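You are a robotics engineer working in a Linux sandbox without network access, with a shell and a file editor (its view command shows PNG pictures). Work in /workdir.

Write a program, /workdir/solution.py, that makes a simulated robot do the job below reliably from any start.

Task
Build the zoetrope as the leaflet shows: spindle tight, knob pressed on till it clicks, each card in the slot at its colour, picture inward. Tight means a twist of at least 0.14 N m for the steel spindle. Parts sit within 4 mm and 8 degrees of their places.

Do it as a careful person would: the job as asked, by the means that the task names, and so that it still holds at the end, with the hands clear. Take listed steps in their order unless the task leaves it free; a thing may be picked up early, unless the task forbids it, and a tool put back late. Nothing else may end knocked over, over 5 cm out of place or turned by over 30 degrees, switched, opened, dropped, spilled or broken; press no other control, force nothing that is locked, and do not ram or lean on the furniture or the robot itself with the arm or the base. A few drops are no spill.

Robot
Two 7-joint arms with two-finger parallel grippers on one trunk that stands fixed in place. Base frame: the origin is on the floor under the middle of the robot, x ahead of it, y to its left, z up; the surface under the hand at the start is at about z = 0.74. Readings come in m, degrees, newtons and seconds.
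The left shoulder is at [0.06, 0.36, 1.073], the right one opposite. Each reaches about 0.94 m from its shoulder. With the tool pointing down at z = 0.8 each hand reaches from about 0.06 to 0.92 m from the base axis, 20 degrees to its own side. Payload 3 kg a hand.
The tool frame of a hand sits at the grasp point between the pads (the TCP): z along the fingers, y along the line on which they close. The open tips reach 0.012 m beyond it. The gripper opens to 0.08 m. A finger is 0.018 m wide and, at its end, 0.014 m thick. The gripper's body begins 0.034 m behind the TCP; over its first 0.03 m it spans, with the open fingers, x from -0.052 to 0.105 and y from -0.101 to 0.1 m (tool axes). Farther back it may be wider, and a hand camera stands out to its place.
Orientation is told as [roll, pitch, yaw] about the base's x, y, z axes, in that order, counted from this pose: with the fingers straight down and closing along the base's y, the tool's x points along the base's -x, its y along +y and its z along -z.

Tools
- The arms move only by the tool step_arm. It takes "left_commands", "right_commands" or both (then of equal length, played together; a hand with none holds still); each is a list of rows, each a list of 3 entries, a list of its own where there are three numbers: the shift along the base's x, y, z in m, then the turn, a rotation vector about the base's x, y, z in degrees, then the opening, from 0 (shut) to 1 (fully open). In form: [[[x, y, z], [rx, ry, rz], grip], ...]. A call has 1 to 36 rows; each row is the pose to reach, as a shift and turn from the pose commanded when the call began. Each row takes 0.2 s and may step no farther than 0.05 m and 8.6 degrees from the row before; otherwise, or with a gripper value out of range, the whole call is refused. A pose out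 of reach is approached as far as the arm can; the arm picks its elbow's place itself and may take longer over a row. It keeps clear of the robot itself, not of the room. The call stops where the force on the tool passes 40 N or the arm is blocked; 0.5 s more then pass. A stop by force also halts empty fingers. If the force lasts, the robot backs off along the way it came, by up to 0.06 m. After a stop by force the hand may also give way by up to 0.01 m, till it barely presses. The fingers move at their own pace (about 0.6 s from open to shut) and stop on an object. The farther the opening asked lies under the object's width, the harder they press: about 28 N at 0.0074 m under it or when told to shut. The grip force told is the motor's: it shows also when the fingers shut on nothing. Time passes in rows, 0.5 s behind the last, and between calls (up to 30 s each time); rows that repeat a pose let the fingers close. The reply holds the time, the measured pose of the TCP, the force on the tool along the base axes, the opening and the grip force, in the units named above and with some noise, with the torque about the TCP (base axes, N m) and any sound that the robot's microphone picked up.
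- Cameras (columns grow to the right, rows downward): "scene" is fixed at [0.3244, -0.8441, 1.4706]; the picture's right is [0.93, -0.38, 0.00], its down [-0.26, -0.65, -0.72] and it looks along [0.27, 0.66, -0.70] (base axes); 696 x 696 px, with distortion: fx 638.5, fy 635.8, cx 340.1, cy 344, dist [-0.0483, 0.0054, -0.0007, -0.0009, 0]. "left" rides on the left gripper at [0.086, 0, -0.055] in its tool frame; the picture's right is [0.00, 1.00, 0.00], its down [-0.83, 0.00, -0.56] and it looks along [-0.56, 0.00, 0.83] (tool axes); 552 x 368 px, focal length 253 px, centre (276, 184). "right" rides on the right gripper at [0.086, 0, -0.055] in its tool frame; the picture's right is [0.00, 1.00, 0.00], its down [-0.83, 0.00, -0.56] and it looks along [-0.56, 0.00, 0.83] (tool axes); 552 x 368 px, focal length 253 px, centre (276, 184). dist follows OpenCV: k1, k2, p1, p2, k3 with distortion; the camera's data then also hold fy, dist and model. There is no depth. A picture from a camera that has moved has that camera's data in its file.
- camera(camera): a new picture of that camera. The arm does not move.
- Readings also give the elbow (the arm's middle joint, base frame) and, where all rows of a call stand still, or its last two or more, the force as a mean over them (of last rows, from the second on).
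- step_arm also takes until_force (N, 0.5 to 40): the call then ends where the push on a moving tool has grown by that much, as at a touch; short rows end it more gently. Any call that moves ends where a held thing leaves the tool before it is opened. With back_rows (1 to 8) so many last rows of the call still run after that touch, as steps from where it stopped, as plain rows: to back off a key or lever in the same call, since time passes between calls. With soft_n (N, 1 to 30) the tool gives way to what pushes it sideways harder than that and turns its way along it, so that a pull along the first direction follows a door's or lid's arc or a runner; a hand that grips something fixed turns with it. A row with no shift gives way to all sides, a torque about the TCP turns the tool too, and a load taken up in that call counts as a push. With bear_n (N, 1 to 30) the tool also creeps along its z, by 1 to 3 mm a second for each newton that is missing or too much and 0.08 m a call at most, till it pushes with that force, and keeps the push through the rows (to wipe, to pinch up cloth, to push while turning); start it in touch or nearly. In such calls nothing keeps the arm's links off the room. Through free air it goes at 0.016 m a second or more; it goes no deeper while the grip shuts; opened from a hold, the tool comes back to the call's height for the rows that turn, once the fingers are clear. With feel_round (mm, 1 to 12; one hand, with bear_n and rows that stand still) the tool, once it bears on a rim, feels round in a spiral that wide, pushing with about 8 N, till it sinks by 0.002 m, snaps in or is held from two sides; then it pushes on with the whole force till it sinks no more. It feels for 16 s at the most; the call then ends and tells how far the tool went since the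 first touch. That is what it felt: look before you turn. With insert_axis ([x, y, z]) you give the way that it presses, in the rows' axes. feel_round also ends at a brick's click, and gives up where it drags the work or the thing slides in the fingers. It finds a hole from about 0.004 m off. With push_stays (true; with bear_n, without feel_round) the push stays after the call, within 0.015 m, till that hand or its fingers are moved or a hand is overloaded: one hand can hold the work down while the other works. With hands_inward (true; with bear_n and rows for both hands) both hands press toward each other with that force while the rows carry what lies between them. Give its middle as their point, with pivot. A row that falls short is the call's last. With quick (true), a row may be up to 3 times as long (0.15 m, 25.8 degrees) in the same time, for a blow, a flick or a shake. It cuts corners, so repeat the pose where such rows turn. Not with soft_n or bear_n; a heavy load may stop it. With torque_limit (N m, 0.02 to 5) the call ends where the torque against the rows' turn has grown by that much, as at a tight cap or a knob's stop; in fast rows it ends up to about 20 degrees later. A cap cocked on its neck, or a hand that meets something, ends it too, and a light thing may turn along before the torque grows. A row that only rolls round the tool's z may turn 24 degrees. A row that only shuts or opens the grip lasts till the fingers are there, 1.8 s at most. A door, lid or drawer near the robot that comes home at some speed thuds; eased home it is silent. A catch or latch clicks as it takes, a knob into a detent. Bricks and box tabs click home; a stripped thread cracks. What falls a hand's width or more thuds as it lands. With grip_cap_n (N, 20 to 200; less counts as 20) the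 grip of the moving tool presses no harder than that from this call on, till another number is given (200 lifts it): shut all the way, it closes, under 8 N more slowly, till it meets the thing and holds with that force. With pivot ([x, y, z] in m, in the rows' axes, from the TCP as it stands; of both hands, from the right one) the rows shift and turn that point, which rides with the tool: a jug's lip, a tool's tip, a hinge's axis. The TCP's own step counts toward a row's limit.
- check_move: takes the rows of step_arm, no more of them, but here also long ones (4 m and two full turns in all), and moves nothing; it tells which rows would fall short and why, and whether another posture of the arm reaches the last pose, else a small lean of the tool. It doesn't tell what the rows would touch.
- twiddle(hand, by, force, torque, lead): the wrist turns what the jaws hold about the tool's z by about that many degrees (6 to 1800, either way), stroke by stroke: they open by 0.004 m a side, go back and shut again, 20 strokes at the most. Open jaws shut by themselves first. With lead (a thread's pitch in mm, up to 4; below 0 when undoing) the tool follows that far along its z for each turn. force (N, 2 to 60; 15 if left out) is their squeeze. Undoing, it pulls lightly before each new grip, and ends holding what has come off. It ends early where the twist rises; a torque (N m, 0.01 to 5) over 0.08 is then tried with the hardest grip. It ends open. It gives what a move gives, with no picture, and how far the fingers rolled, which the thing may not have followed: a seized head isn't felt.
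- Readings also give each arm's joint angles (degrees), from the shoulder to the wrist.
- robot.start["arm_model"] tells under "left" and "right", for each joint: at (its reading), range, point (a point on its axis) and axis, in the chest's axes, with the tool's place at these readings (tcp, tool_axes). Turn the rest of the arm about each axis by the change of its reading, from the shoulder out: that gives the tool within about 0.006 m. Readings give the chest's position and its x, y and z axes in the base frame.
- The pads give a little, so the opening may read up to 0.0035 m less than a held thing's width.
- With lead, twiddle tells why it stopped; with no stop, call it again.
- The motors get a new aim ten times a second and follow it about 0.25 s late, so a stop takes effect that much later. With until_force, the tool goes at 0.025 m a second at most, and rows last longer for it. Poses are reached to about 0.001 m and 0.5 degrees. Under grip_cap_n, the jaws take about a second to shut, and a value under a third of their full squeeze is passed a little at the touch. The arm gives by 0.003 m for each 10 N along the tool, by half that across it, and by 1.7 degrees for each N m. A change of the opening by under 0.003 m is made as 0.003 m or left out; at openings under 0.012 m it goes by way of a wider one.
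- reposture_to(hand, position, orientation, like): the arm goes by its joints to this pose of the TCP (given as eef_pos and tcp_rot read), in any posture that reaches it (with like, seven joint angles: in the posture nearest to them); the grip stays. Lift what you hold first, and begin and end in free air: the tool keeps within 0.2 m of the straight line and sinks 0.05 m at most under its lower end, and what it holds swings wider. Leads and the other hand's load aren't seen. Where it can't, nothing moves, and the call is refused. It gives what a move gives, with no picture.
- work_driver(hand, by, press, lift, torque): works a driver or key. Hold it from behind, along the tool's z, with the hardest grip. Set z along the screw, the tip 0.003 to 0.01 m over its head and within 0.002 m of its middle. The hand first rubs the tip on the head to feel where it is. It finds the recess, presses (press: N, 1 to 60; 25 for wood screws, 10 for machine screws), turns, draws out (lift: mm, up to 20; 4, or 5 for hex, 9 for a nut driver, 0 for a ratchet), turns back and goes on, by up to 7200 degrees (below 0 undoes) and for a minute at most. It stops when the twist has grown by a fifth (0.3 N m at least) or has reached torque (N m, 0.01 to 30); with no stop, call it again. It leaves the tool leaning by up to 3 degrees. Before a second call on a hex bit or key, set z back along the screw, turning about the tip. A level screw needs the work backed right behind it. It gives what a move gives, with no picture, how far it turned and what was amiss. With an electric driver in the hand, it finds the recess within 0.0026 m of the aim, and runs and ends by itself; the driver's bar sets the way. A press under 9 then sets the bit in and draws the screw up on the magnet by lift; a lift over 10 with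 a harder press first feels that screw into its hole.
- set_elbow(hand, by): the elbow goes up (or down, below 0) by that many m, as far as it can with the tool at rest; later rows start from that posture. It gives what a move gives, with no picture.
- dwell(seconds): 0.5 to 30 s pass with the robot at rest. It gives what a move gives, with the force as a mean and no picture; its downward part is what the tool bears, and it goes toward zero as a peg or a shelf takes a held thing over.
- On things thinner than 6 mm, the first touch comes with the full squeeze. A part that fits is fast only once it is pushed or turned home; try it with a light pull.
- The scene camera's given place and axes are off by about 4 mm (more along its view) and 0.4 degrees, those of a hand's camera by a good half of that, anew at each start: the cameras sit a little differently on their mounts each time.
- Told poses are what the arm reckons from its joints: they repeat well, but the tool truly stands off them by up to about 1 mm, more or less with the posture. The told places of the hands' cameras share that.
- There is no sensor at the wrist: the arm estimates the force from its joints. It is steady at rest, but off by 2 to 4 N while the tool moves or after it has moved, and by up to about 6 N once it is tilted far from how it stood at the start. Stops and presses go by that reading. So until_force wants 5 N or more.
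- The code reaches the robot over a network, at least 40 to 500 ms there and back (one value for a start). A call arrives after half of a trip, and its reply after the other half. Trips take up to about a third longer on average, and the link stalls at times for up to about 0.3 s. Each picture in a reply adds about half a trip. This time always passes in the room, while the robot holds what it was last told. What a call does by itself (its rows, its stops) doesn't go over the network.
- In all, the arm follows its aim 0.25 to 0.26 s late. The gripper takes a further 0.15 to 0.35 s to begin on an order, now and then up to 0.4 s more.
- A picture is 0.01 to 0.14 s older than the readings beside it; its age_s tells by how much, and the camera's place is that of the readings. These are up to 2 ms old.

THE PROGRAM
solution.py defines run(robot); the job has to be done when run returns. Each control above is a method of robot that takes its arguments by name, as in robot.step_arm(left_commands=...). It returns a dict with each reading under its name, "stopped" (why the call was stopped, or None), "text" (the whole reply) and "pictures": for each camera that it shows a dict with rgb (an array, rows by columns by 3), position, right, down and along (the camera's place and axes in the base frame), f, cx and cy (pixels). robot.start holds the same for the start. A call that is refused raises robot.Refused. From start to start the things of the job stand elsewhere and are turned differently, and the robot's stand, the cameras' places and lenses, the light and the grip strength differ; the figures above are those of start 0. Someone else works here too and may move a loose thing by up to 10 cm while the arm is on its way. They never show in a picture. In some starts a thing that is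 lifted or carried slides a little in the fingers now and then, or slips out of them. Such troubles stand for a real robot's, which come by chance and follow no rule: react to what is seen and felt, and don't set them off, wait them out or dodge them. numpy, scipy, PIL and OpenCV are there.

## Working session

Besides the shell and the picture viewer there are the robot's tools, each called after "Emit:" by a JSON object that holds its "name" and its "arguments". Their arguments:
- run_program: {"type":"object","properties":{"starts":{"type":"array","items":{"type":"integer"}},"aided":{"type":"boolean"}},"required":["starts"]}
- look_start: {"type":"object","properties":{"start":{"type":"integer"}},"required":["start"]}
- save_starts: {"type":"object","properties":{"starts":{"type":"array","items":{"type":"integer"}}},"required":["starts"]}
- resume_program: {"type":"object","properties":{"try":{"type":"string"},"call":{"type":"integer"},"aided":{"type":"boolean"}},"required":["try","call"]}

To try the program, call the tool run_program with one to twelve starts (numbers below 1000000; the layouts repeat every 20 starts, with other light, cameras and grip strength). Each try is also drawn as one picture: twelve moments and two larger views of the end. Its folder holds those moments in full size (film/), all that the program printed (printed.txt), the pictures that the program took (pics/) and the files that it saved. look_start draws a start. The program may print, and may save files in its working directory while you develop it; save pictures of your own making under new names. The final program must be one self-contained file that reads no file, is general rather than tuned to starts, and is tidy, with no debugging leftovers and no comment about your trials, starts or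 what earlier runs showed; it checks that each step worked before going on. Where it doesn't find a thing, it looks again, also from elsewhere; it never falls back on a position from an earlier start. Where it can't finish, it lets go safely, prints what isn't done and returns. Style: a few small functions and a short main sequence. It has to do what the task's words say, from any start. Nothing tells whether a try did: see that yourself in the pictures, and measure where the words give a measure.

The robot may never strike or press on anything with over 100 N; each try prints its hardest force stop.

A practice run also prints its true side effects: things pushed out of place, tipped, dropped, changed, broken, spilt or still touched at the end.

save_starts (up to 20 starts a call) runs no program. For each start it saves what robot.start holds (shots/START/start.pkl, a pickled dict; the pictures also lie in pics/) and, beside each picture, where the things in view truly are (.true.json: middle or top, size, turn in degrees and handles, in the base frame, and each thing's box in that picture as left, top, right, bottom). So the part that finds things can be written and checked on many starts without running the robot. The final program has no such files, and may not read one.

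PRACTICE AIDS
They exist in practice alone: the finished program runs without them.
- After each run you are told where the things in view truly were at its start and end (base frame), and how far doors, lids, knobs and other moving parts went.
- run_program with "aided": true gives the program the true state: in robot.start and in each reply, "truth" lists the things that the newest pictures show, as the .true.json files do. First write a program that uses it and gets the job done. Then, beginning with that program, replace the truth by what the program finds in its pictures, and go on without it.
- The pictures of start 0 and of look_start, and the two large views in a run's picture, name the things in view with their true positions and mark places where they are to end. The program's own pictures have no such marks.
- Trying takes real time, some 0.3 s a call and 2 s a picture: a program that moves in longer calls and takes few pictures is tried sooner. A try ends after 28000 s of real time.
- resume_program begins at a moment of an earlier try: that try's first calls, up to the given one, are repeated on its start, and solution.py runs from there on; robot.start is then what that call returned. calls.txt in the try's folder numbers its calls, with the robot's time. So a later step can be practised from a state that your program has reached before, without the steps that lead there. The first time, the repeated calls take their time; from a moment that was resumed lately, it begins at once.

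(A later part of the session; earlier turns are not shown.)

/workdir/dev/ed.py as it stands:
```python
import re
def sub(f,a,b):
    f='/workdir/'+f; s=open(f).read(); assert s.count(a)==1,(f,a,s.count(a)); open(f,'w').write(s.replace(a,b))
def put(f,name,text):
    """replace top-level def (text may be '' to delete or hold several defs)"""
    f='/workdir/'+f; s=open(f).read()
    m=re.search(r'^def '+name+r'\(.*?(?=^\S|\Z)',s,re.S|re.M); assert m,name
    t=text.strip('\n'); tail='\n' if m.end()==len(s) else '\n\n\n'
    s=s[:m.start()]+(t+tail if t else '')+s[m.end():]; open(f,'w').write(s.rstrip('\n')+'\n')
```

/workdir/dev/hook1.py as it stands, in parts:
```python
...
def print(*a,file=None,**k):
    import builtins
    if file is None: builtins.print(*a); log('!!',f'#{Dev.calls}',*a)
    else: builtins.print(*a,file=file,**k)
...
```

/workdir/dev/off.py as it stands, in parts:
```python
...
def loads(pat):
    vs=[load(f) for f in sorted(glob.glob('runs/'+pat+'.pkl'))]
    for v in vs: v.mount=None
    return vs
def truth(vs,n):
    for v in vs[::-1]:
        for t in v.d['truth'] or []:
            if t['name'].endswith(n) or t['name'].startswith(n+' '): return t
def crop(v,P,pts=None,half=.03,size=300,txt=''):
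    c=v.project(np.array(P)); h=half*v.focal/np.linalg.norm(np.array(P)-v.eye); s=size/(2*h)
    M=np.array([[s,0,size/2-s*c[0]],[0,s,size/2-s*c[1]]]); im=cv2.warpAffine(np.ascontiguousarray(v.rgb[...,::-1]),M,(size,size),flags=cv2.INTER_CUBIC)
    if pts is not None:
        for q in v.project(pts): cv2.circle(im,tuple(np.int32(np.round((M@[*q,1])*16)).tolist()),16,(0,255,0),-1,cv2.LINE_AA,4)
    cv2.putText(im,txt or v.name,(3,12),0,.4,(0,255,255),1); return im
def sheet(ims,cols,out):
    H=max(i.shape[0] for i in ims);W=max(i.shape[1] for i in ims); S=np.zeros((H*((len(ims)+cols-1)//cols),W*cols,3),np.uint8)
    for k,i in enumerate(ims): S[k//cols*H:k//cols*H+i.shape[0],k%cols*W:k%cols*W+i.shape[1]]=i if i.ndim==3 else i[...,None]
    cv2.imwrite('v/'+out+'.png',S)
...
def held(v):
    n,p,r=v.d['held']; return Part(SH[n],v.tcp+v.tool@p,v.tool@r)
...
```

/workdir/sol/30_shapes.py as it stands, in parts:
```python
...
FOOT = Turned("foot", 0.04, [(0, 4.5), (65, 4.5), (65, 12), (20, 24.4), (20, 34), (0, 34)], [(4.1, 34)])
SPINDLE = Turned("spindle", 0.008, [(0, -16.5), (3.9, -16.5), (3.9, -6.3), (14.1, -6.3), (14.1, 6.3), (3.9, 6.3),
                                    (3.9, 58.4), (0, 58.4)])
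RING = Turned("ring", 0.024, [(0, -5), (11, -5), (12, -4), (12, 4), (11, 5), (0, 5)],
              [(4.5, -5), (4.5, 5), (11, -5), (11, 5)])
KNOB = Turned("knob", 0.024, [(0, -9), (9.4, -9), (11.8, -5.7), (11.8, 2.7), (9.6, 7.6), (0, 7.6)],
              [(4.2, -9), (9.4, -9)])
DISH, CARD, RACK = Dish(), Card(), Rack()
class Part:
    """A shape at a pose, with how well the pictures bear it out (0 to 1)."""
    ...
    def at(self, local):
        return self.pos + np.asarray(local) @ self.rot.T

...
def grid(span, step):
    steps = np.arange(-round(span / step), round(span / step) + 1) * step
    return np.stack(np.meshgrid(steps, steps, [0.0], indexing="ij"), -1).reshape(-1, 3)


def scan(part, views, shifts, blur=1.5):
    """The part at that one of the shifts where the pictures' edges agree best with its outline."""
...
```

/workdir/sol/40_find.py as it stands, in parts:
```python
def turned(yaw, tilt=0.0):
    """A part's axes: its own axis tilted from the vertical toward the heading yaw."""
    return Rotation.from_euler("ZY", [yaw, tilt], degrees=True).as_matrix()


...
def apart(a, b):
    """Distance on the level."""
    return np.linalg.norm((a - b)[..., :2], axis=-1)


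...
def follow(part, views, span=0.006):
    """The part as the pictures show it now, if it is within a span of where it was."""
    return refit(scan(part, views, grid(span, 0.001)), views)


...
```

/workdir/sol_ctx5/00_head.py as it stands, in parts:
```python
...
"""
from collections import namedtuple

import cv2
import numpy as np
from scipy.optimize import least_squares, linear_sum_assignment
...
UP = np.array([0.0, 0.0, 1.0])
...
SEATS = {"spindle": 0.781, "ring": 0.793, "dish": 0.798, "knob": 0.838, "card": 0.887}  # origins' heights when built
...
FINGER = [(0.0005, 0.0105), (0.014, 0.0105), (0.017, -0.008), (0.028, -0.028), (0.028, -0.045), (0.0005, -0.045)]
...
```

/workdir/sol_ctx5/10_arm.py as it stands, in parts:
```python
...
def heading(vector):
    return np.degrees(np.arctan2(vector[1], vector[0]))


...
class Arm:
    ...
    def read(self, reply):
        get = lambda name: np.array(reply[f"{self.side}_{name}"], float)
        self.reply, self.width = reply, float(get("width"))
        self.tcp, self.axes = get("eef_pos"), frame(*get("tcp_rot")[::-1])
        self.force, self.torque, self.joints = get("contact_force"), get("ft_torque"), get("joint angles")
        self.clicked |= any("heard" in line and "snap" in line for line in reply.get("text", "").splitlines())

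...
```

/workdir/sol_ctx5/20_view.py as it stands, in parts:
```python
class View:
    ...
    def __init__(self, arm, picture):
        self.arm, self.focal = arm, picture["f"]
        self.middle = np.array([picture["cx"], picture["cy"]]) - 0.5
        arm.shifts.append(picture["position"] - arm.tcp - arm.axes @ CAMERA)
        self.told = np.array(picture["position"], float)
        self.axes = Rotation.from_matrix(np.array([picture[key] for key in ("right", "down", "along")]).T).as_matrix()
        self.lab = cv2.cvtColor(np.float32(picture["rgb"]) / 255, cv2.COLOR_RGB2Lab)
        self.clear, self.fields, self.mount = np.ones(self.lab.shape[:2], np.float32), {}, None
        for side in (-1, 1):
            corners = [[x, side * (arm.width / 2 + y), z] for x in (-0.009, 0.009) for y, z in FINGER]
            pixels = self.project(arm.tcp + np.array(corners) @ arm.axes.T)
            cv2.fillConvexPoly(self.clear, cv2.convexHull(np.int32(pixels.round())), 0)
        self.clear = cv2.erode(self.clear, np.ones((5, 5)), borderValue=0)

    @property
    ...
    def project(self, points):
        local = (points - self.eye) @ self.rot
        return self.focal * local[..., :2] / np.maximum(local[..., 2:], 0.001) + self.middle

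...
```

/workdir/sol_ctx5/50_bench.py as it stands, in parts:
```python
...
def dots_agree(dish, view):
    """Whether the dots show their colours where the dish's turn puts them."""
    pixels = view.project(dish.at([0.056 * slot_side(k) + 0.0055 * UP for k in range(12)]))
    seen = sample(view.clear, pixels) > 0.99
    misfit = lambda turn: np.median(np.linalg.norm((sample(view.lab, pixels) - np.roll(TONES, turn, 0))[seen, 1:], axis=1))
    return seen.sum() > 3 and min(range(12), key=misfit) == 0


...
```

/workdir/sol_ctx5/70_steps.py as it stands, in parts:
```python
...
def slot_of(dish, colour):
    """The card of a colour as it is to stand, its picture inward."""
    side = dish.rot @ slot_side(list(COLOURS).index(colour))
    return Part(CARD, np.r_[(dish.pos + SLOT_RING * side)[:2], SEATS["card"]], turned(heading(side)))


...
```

```bash
cd /workdir; cat runs/028_start7/log.txt | cut -c1-170 | head -40; cat dev/x2.py | head -50
```

```text
resume ('025_start7', 167) 284.7
      swing 169 l [0.38 0.38 0.99] [ -4 -35   0 165   0  50  -4] park
   #171 p0 watch_base foot [ 0.5848 -0.0705  0.74  ] s0.64 err[0.8 0.5 0. ] tilt0
0 grip 15.3 Tz -0.12 -0.13 0.17 -0.01 d 0.18 F [ 2.9 -2.4  5.7] ([0.584, -0.07, 0.802], 45.0, 0) ([0.584, -0.07, 0.757], -87.0, 0)
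1 grip 14.2 Tz 0.02 0.08 0.2 -0.02 d 0.22 F [ 6.9 -0.4  6.1] ([0.584, -0.07, 0.802], 45.0, 0) ([0.584, -0.07, 0.757], -87.0, 0)
2 grip 16.5 Tz -0.09 -0.2 0.1 -0.03 d 0.13 F [5.2 0.6 3.4] ([0.584, -0.07, 0.802], 45.0, 0) ([0.584, -0.07, 0.757], -87.0, 0)
3 grip 15.3 Tz -0.1 0.05 0.11 -0.1 d 0.21 F [4.4 0.8 3.1] ([0.584, -0.07, 0.802], 45.0, 0) ([0.584, -0.07, 0.757], -87.0, 0)
4 grip 23.4 Tz 0.0 0.03 0.14 -0.03 d 0.17 F [ 1.7 -3.   5.3] ([0.584, -0.07, 0.802], 44.0, 0) ([0.584, -0.07, 0.757], -88.0, 0)
5 grip 0.1 Tz -0.2 -0.19 -0.04 -0.19 d 0.15 F [ 3.5 -2.6  5.6] ([0.583, -0.07, 0.802], 44.0, 0) ([0.583, -0.07, 0.757], -89.0, 0)
6 grip 26.3 Tz -0.11 -0.27 0.14 0.01 d 0.13 F [ 2.7 -2.   4.4] ([0.583, -0.07, 0.802], 44.0, 0) ([0.583, -0.07, 0.757], -89.0, 0)
7 grip 26.2 Tz -0.15 -0.13 0.09 -0.12 d 0.21 F [ 1.3 -2.3  4.5] ([0.583, -0.07, 0.802], 43.0, 0) ([0.583, -0.07, 0.757], -89.0, 0)
8 grip 25.5 Tz 0.06 0.02 0.08 0.0 d 0.08 F [ 1.3 -1.3  3.8] ([0.583, -0.07, 0.802], 43.0, 0) ([0.583, -0.07, 0.757], -89.0, 0)
9 grip 39.1 Tz -0.1 -0.01 0.14 -0.01 d 0.15 F [ 0.6 -1.3  5.3] ([0.583, -0.07, 0.802], 42.0, 0) ([0.583, -0.07, 0.757], -90.0, 0)
10 grip 38.6 Tz 0.09 0.15 0.1 -0.18 d 0.28 F [-0.7 -0.1  3.6] ([0.583, -0.07, 0.802], 40.0, 0) ([0.583, -0.07, 0.757], -93.0, 0)
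11 grip 38.4 Tz -0.1 -0.14 0.11 -0.21 d 0.32 F [ 2.6 -0.2  5.1] ([0.583, -0.07, 0.802], 39.0, 0) ([0.583, -0.07, 0.757], -93.0, 0)
end 429.0 221 272.9299201965332
def _run(robot):
    b=Bench(robot)
    if Dev.start==7:
        arm=b.use(b.right)
        arm.go(b.foot.pos * [1, 1, 0] + 0.9 * UP, [arm.easy_yaw(b.foot.pos) + 100], 0.048)
        collar = watch_base(b, arm.look()) + 0.7915 * UP
        yaw=arm.easy_yaw(collar)+135
        arm.go(collar - 0.05 * frame(yaw, 55)[:, 2], (yaw, 55), over=0.9)
        for k in range(12):
            cap=22 if k<6 else 30 if k<9 else 40
            arm.free(collar, (yaw, 55), step=0.012); t0=arm.torque[2]
            arm.jaws(0.0, grip_cap_n=cap); t1=arm.torque[2]; g=arm.reply['right_grasp_force']
            arm.plan(collar - 0.005 * UP, step=0.002).move(ang=(yaw - 45, 55), turn=4, hold=2); t2=arm.torque[2]; F=arm.force
            arm.move(gap=0.048, hold=2)
            log(k,'grip',g,'Tz',t0,t1,t2,arm.torque[2],'d',round(t2-arm.torque[2],2),'F',F,tc('spindle'),tc('foot'))
        arm.free(collar - 0.05 * frame(yaw, 55)[:, 2])
    else:
        arm=b.use(b.left); fetch_card(b,arm,'red')
        yaw_at = lambda slot: wrapped(heading(slot.rot[:, 0]) - 90 * np.sign(arm.held.rot[1, 0]), arm.easy_yaw(slot.pos))
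        slot = slot_of(b.dish, 'red'); carry(arm, slot.pos + 0.035 * UP, yaw_at(slot), over=0.98)
        for r,t in ((0,0),(0,0),(1,0),(-1,0),(1.6,0),(-1.6,0),(0,1.5),(0,-1.5),(0,0)):
            carry(arm, slot.pos + 0.035 * UP, yaw_at(slot)); watch_base(b, arm.look()); slot = slot_of(b.dish, 'red')
            goal=slot.at([r/1000,t/1000,0]); carry(arm, goal+.021*UP, yaw_at(slot)); arm.free(arm.pos + (goal - arm.carried().pos) * [1, 1, 0])
            above = lambda: arm.carried().pos[2] - goal[2]
            o=[arm.force]
            for force in (6,6,10):
                if above()>.002: s=arm.touch(arm.pos-above()*UP,force); o+=[s,round(above()*1000,1),arm.force]
            log('off',r,t,o,tc('dish'),tc('red'))
            arm.free(arm.pos+.025*UP,step=.008)
        lower(arm,slot.pos,yaw_at(slot),.9,.008); release(arm,.012,.05); log(tc('red'))
```

```bash
cd /workdir; grep -A28 "== ring" runs/025_start14/log.txt | cut -c1-150;  cat > /tmp/a.py <<'E'
exec(open('/workdir/dev/off.py').read())
ims=[]
for run in ('025_start14','025_start10','022_start4'):
  for v in loads(run+'/p*_pick'):
    t=truth([v],'ring')
    if t and apart(np.array(t['centre']),v.tcp)<.02: ims.append(crop(v,t['centre'],None,.04,220,run[4:]+v.name[:4]))
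sheet(ims,5,'a')
E
python /tmp/a.py
```

```text
== ring #152 t265.9 real378
      swing 154 r [ 0.56 -0.06  1.03] [ 55   2 -16 132 -81  43 -62] unwind
   #159 p36 inspect ring [ 0.555  -0.3228  0.7536] s0.45 err[-1.  -1.8  1.6] tilt90
!! #161 ring: the ring is no longer where it was
   #166 p39 inspect ring [ 0.5561 -0.321   0.7525] s0.49 err[0.1 0.  0.5] tilt90
!! #168 ring: the ring is no longer where it was
   #173 p42 inspect ring [ 0.5558 -0.3212  0.7531] s0.47 err[-0.2 -0.2  1.1] tilt90
!! #175 ring: the ring is no longer where it was
   #180 p45 inspect ring [ 0.5557 -0.3213  0.7532] s0.48 err[-0.3 -0.3  1.2] tilt90
   #185 p46 shut_on ring [ 0.5556 -0.3218  0.7536] s0.42 err[-0.4 -0.8  1.6] tilt90 w0.0228 ang[74. -8.  0.] held[6.9 0.  3.4]
   #186 p47 regard err[ 0.1 -1.   1.6] tilt90 -> ring [ 0.5561 -0.322   0.7536] s0.00 err[ 0.1 -1.   1.6] tilt90 0.25 d [0. 0. 0.] pitch -103.1
      SLIDE 191 brass be [-13.4   1.5   2.5] tilt 180 z 0.7559 jaws release
   #198 p49 inspect ring [ 0.4754 -0.1507  0.745 ] s0.81 err[0.4 0.3 0. ] tilt180
   #203 p50 shut_on ring [ 0.4758 -0.1508  0.745 ] s0.83 err[0.8 0.2 0. ] tilt180 w0.0227 ang[0. 0. 0.] held[ 0.1 -0.   8.8]
   #204 p51 regard err[ 0.8  0.4 -0. ] tilt180 -> ring [ 0.4758 -0.1506  0.745 ] s0.00 err[ 0.8  0.4 -0. ] tilt180 0.67 d [0. 0. 0.] pitch 0.0
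   #207 p52 regard err[1.5 0.2 0.5] tilt180 -> ring [ 0.5955 -0.0728  0.8705] s0.00 err[1.5 0.2 0.5] tilt180 0.67 d [0. 0. 0.] pitch 0.0
   #207 p52 watch_base foot [ 0.5953 -0.0726  0.74  ] s0.62 err[ 0.3 -0.6  0. ] tilt0
   #210 p52 lower ring [ 0.5958 -0.0725  0.8002] s0.00 err[0.8 0.5 0.2] tilt180 above0.0 F[2.5 3.4 1.3]
      SLIDE 211 brass be [-0.3  0.1  6.5] tilt 180 z 0.8085 jaws release
   #213 p53 watch_base foot [ 0.5955 -0.0725  0.74  ] s0.58 err[0.5 0.5 0. ] tilt0
== dish #213 t377.2 real510
   #217 p55 inspect dish [ 0.7044 -0.5312  0.758 ] s0.83 err[ 1.4 -0.2  0. ] tilt0
   #222 p56 shut_on dish [ 0.7043 -0.5312  0.758 ] s0.86 err[ 1.3 -0.2  0. ] tilt0 w0.0297 ang[0. 0. 0.] held[-0.4 -0.  21.6]
   #223 p57 regard err[1.3 0.1 0. ] tilt0 -> dish [ 0.7043 -0.5309  0.758 ] s0.00 err[1.3 0.1 0. ] tilt0 0.65 d [0. 0. 0.] pitch -0.1
   #226 p58 regard err[ 2.2  0.8 -0.1] tilt0 -> dish [ 0.5952 -0.0723  0.8599] s0.00 err[ 2.2  0.8 -0.1] tilt0 0.65 d [0. 0. 0.] pitch -0.1
      text 230 ['the right tool went since the first touch: [-0.0001, 0.0, 0.0]'] None
      STOP 230 stopped in row 3 (right hand): it sank and bears again, or is held from two sides; the commanded pose is now the measured one
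   #231 p58 lower dish [ 0.5962 -0.0722  0.7984] s0.00 err[2.1 0.9 0.4] tilt0 above6.4 F[-0.1  1.5 -1. ]
== knob #234 t414.6 real568
```

View /workdir/v/a.png

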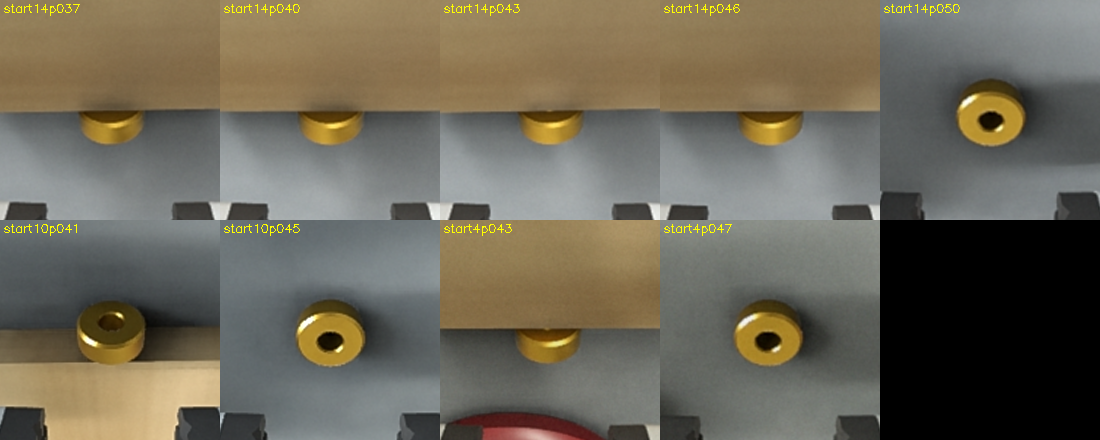

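```bash
cd /workdir; cat > /tmp/e.py <<'E'
exec(open('/workdir/dev/ed.py').read())
sub('sol/20_view.py','''        for side in (-1, 1):
            corners = [[x, side * (arm.width / 2 + y), z] for x in (-0.009, 0.009) for y, z in FINGER]
            pixels = self.project(arm.tcp + np.array(corners) @ arm.axes.T)
            cv2.fillConvexPoly(self.clear, cv2.convexHull(np.int32(pixels.round())), 0)
        self.clear = cv2.erode(self.clear, np.ones((5, 5)), borderValue=0)
''','''        fingers = [[[x, side * (arm.width / 2 + y), z] for x in (-0.009, 0.009) for y, z in FINGER] for side in (-1, 1)]
        self.clear = self.without(arm.tcp + np.array(fingers) @ arm.axes.T).clear

    def without(self, bodies):
        """The picture with what some convex bodies hide left out."""
        view, clear = copy(self), self.clear.copy()
        for points in bodies:
            cv2.fillConvexPoly(clear, cv2.convexHull(np.int32(self.project(points).clip(-9999, 9999).round())), 0)
        view.clear, view.fields = cv2.erode(clear, np.ones((5, 5)), borderValue=0), {}
        return view
''')
sub('sol/00_head.py','from collections import namedtuple\n','from collections import namedtuple\nfrom contextlib import suppress\nfrom copy import copy\n')
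E
python /tmp/e.py; cat > /tmp/a.py <<'E'
exec(open('/workdir/dev/off.py').read())
for v in loads('025_start14/p*_pick')+loads('022_start4/p*_pick'):
    t=truth([v],'ring')
    if t and apart(np.array(t['centre']),v.tcp)<.02 and t['tilt']==90:
        p=Part(RING,t['centre'],turned(heading(v.tool[:,0]),90))
        print(v.name,[round(scan(Part(RING,p.pos+d,p.rot),[v],grid(s,.001)).score,2) for d,s in ((0,.003),(0,.02),([.008,0,0],.003),([0,.008,0],.003),([.03,0,0],.003))])
def sheath(card): return card.at([[x,y,z] for y in (-.018,.018) for x,z in ((-.006,0),(.006,0),(0,-.07))])
for s in (5,6,14,0):
    o=[]
    for v in loads(f'025_start{s}/p*fit_card'):
        t=truth([v],'dish')
        if not t: continue
        d=Part(DISH,np.r_[t['centre'][:2],.798],turned(t['yaw']+90))
        names=[c['name'].split()[0] for c in v.d['truth'] if 'card' in c['name'] and apart(np.array(c['centre']),d.pos)<.09]
        cards=[slot_of(d,n) for n in names]+([held(v)] if v.d['held'] else [])
        w=v.without([sheath(c) for c in cards]); a,b=follow(d,[v]),follow(d,[w])
        o.append(f"{len(names)}:{a.score:.2f}{'' if dots_agree(a,v) else '!'}>{b.score:.2f}{'' if dots_agree(b,w) else '!'}")
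    print(s,' '.join(o).replace('0.','.'))
E
python /tmp/a.py 2>&1 | sed 's/np.float64//g'
```

```text
p037_right_pick [(0.32), (0.42), (0.09), (0.41), (0.08)]
p040_right_pick [(0.32), (0.42), (0.1), (0.42), (0.09)]
p043_right_pick [(0.31), (0.35), (0.1), (0.34), (0.11)]
p046_right_pick [(0.36), (0.36), (0.14), (0.33), (0.12)]
p043_right_pick [(0.29), (0.3), (0.09), (0.29), (0.05)]
5 1:.70>.70 1:.71>.71 2:.68>.69 2:.70>.69 3:.68>.63 3:.70>.65 4:.59>.61 4:.68>.64 5:.59>.64 5:.71>.67 6:.61>.63 6:.70>.65 7:.70>.70 7:.71>.71 8:.70>.70 8:.71>.71 9:.43>.56 9:.44>.56 9:.42>.56 9:.42>.56 9:.42>.56 9:.55>.59 9:.58>.62 10:.60>.55 10:.62>.58 11:.51>.55 11:.68>.66
6 1:.72>.72 1:.72>.72 2:.64>.70 2:.63>.71 3:.45>.59 3:.43>.58 3:.51>.64 3:.53>.65 4:.45>.58 4:.45>.59 4:.50>.63 5:.56>.61 5:.61>.65 6:.59>.62 6:.60>.64 7:.48>.61 7:.53>.65 8:.48>.61 8:.53>.67 9:.48>.63 9:.52>.65 10:.51>.63 10:.54>.66 11:.49>.61 11:.61>.64 12:.54>.62 12:.54>.65
14 1:.72>.72 1:.72>.72 2:.59>.67 2:.62>.68 3:.43>.57 3:.41>.57 3:.41>.57 3:.47>.61 3:.42>.57 3:.57>.59 3:.52>.55 3:.58>.61 4:.59>.52 4:.62>.57 5:.44>.51 5:.43>.50 5:.43>.50 5:.44>.51 5:.42>.49 5:.56>.60 5:.61>.63 6:.61>.55 6:.64>.59 7:.52>.56 7:.61>.65 8:.70>.70 8:.72>.72 9:.58>.67 9:.58>.67 9:.61>.69
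0 1:.73>.73 1:.74>.74 2:.64>.70 2:.73>.71 3:.59>.63 3:.71>.67 4:.59>.63 4:.70>.65 5:.58>.62 5:.60>.64 6:.73>.73 6:.73>.73 7:.73>.73 7:.74>.74 7:.73>.73 8:.59>.62 8:.70>.65 9:.59>.62 9:.61>.65 10:.48>.63 10:.60>.65 11:.59>.63 11:.65>.66 12:.52>.63 12:.70>.66
```

```bash
cd /workdir; cat > /tmp/a.py <<'E'
exec(open('/workdir/dev/off.py').read())
def sc(shape,v,rise):
    t=truth([v],'dish' if shape is KNOB else 'foot')
    if not t: return -1
    base=follow(Part(DISH,np.r_[t['centre'][:2],.798],turned(t['yaw']+90)) if shape is KNOB else Part(FOOT,np.r_[t['centre'][:2],.74]),[v])
    p=Part(shape,np.r_[base.pos[:2],SEATS[shape.name]])
    sh=(grid(.001,.001)+np.arange(-.001,rise,.001)[:,None,None]*UP).reshape(-1,3)
    return round(float(scan(p,[v],sh,1.0).score),2)
for s in (0,2,3,5,6,10,11,12,13,14):
    L=lambda p:loads(f'025_start{s}/p*{p}')
    print(s,'sp+',[sc(SPINDLE,v,.011) for v in L('screw_spindle')[:2]+L('tighten*')],'sp-',[sc(SPINDLE,v,.011) for v in L('right_calibrate')[3:]],
      'ring+',[sc(RING,v,.002) for v in L('seated')[:1]],'ring-',[sc(RING,v,.002) for v in L('tighten*')+L('screw_spindle')[-1:]],
      'knob+',[sc(KNOB,v,.009) for v in L('seated')[1:]+L('press_knob')],'knob-',[sc(KNOB,v,.009) for v in L('fit_dish')[1:]])
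E
python /tmp/a.py 2>&1 | sed 's/0\././g'
```

```text
0 sp+ [.68, .66, .59] sp- [-.0, .01, .01] ring+ [.52] ring- [.32, .2] knob+ [.65, .65] knob- [.08]
2 sp+ [.6, .61, .55] sp- [-.0, .04, .03] ring+ [.52] ring- [.36, .22] knob+ [.67, .65] knob- [.07]
3 sp+ [.6, .62, .54] sp- [-.02, .03, -.0] ring+ [.51] ring- [.29, .19] knob+ [.67, .69] knob- [.05]
5 sp+ [.62, .63, .6] sp- [-.03, .05, .04] ring+ [.51] ring- [.31, .17] knob+ [.66, .67] knob- [.13]
6 sp+ [.65, .66, .59] sp- [-.03, .03, -.01] ring+ [.52] ring- [.31, .18] knob+ [.66, .65] knob- [.05]
10 sp+ [.66, .67, .6] sp- [-.01, .02, -.01] ring+ [.51] ring- [.3, .19] knob+ [.68, .67] knob- [.07]
11 sp+ [.68, .66, .59] sp- [-.01, .03, .04] ring+ [.52] ring- [.32, .25] knob+ [.68, .68] knob- [.08]
12 sp+ [.65, .65, .56] sp- [-.03, .01, -.03] ring+ [.5] ring- [.31, .16] knob+ [.68, .68] knob- [.09]
13 sp+ [.64, .62, .57] sp- [-.01, .03, -.01] ring+ [.48] ring- [.3, .18] knob+ [.66, .67] knob- [.11]
14 sp+ [.67, .66, .61] sp- [-.02, .01, -.02] ring+ [.53] ring- [.32, .17] knob+ [.66, .67] knob- [.12]
```

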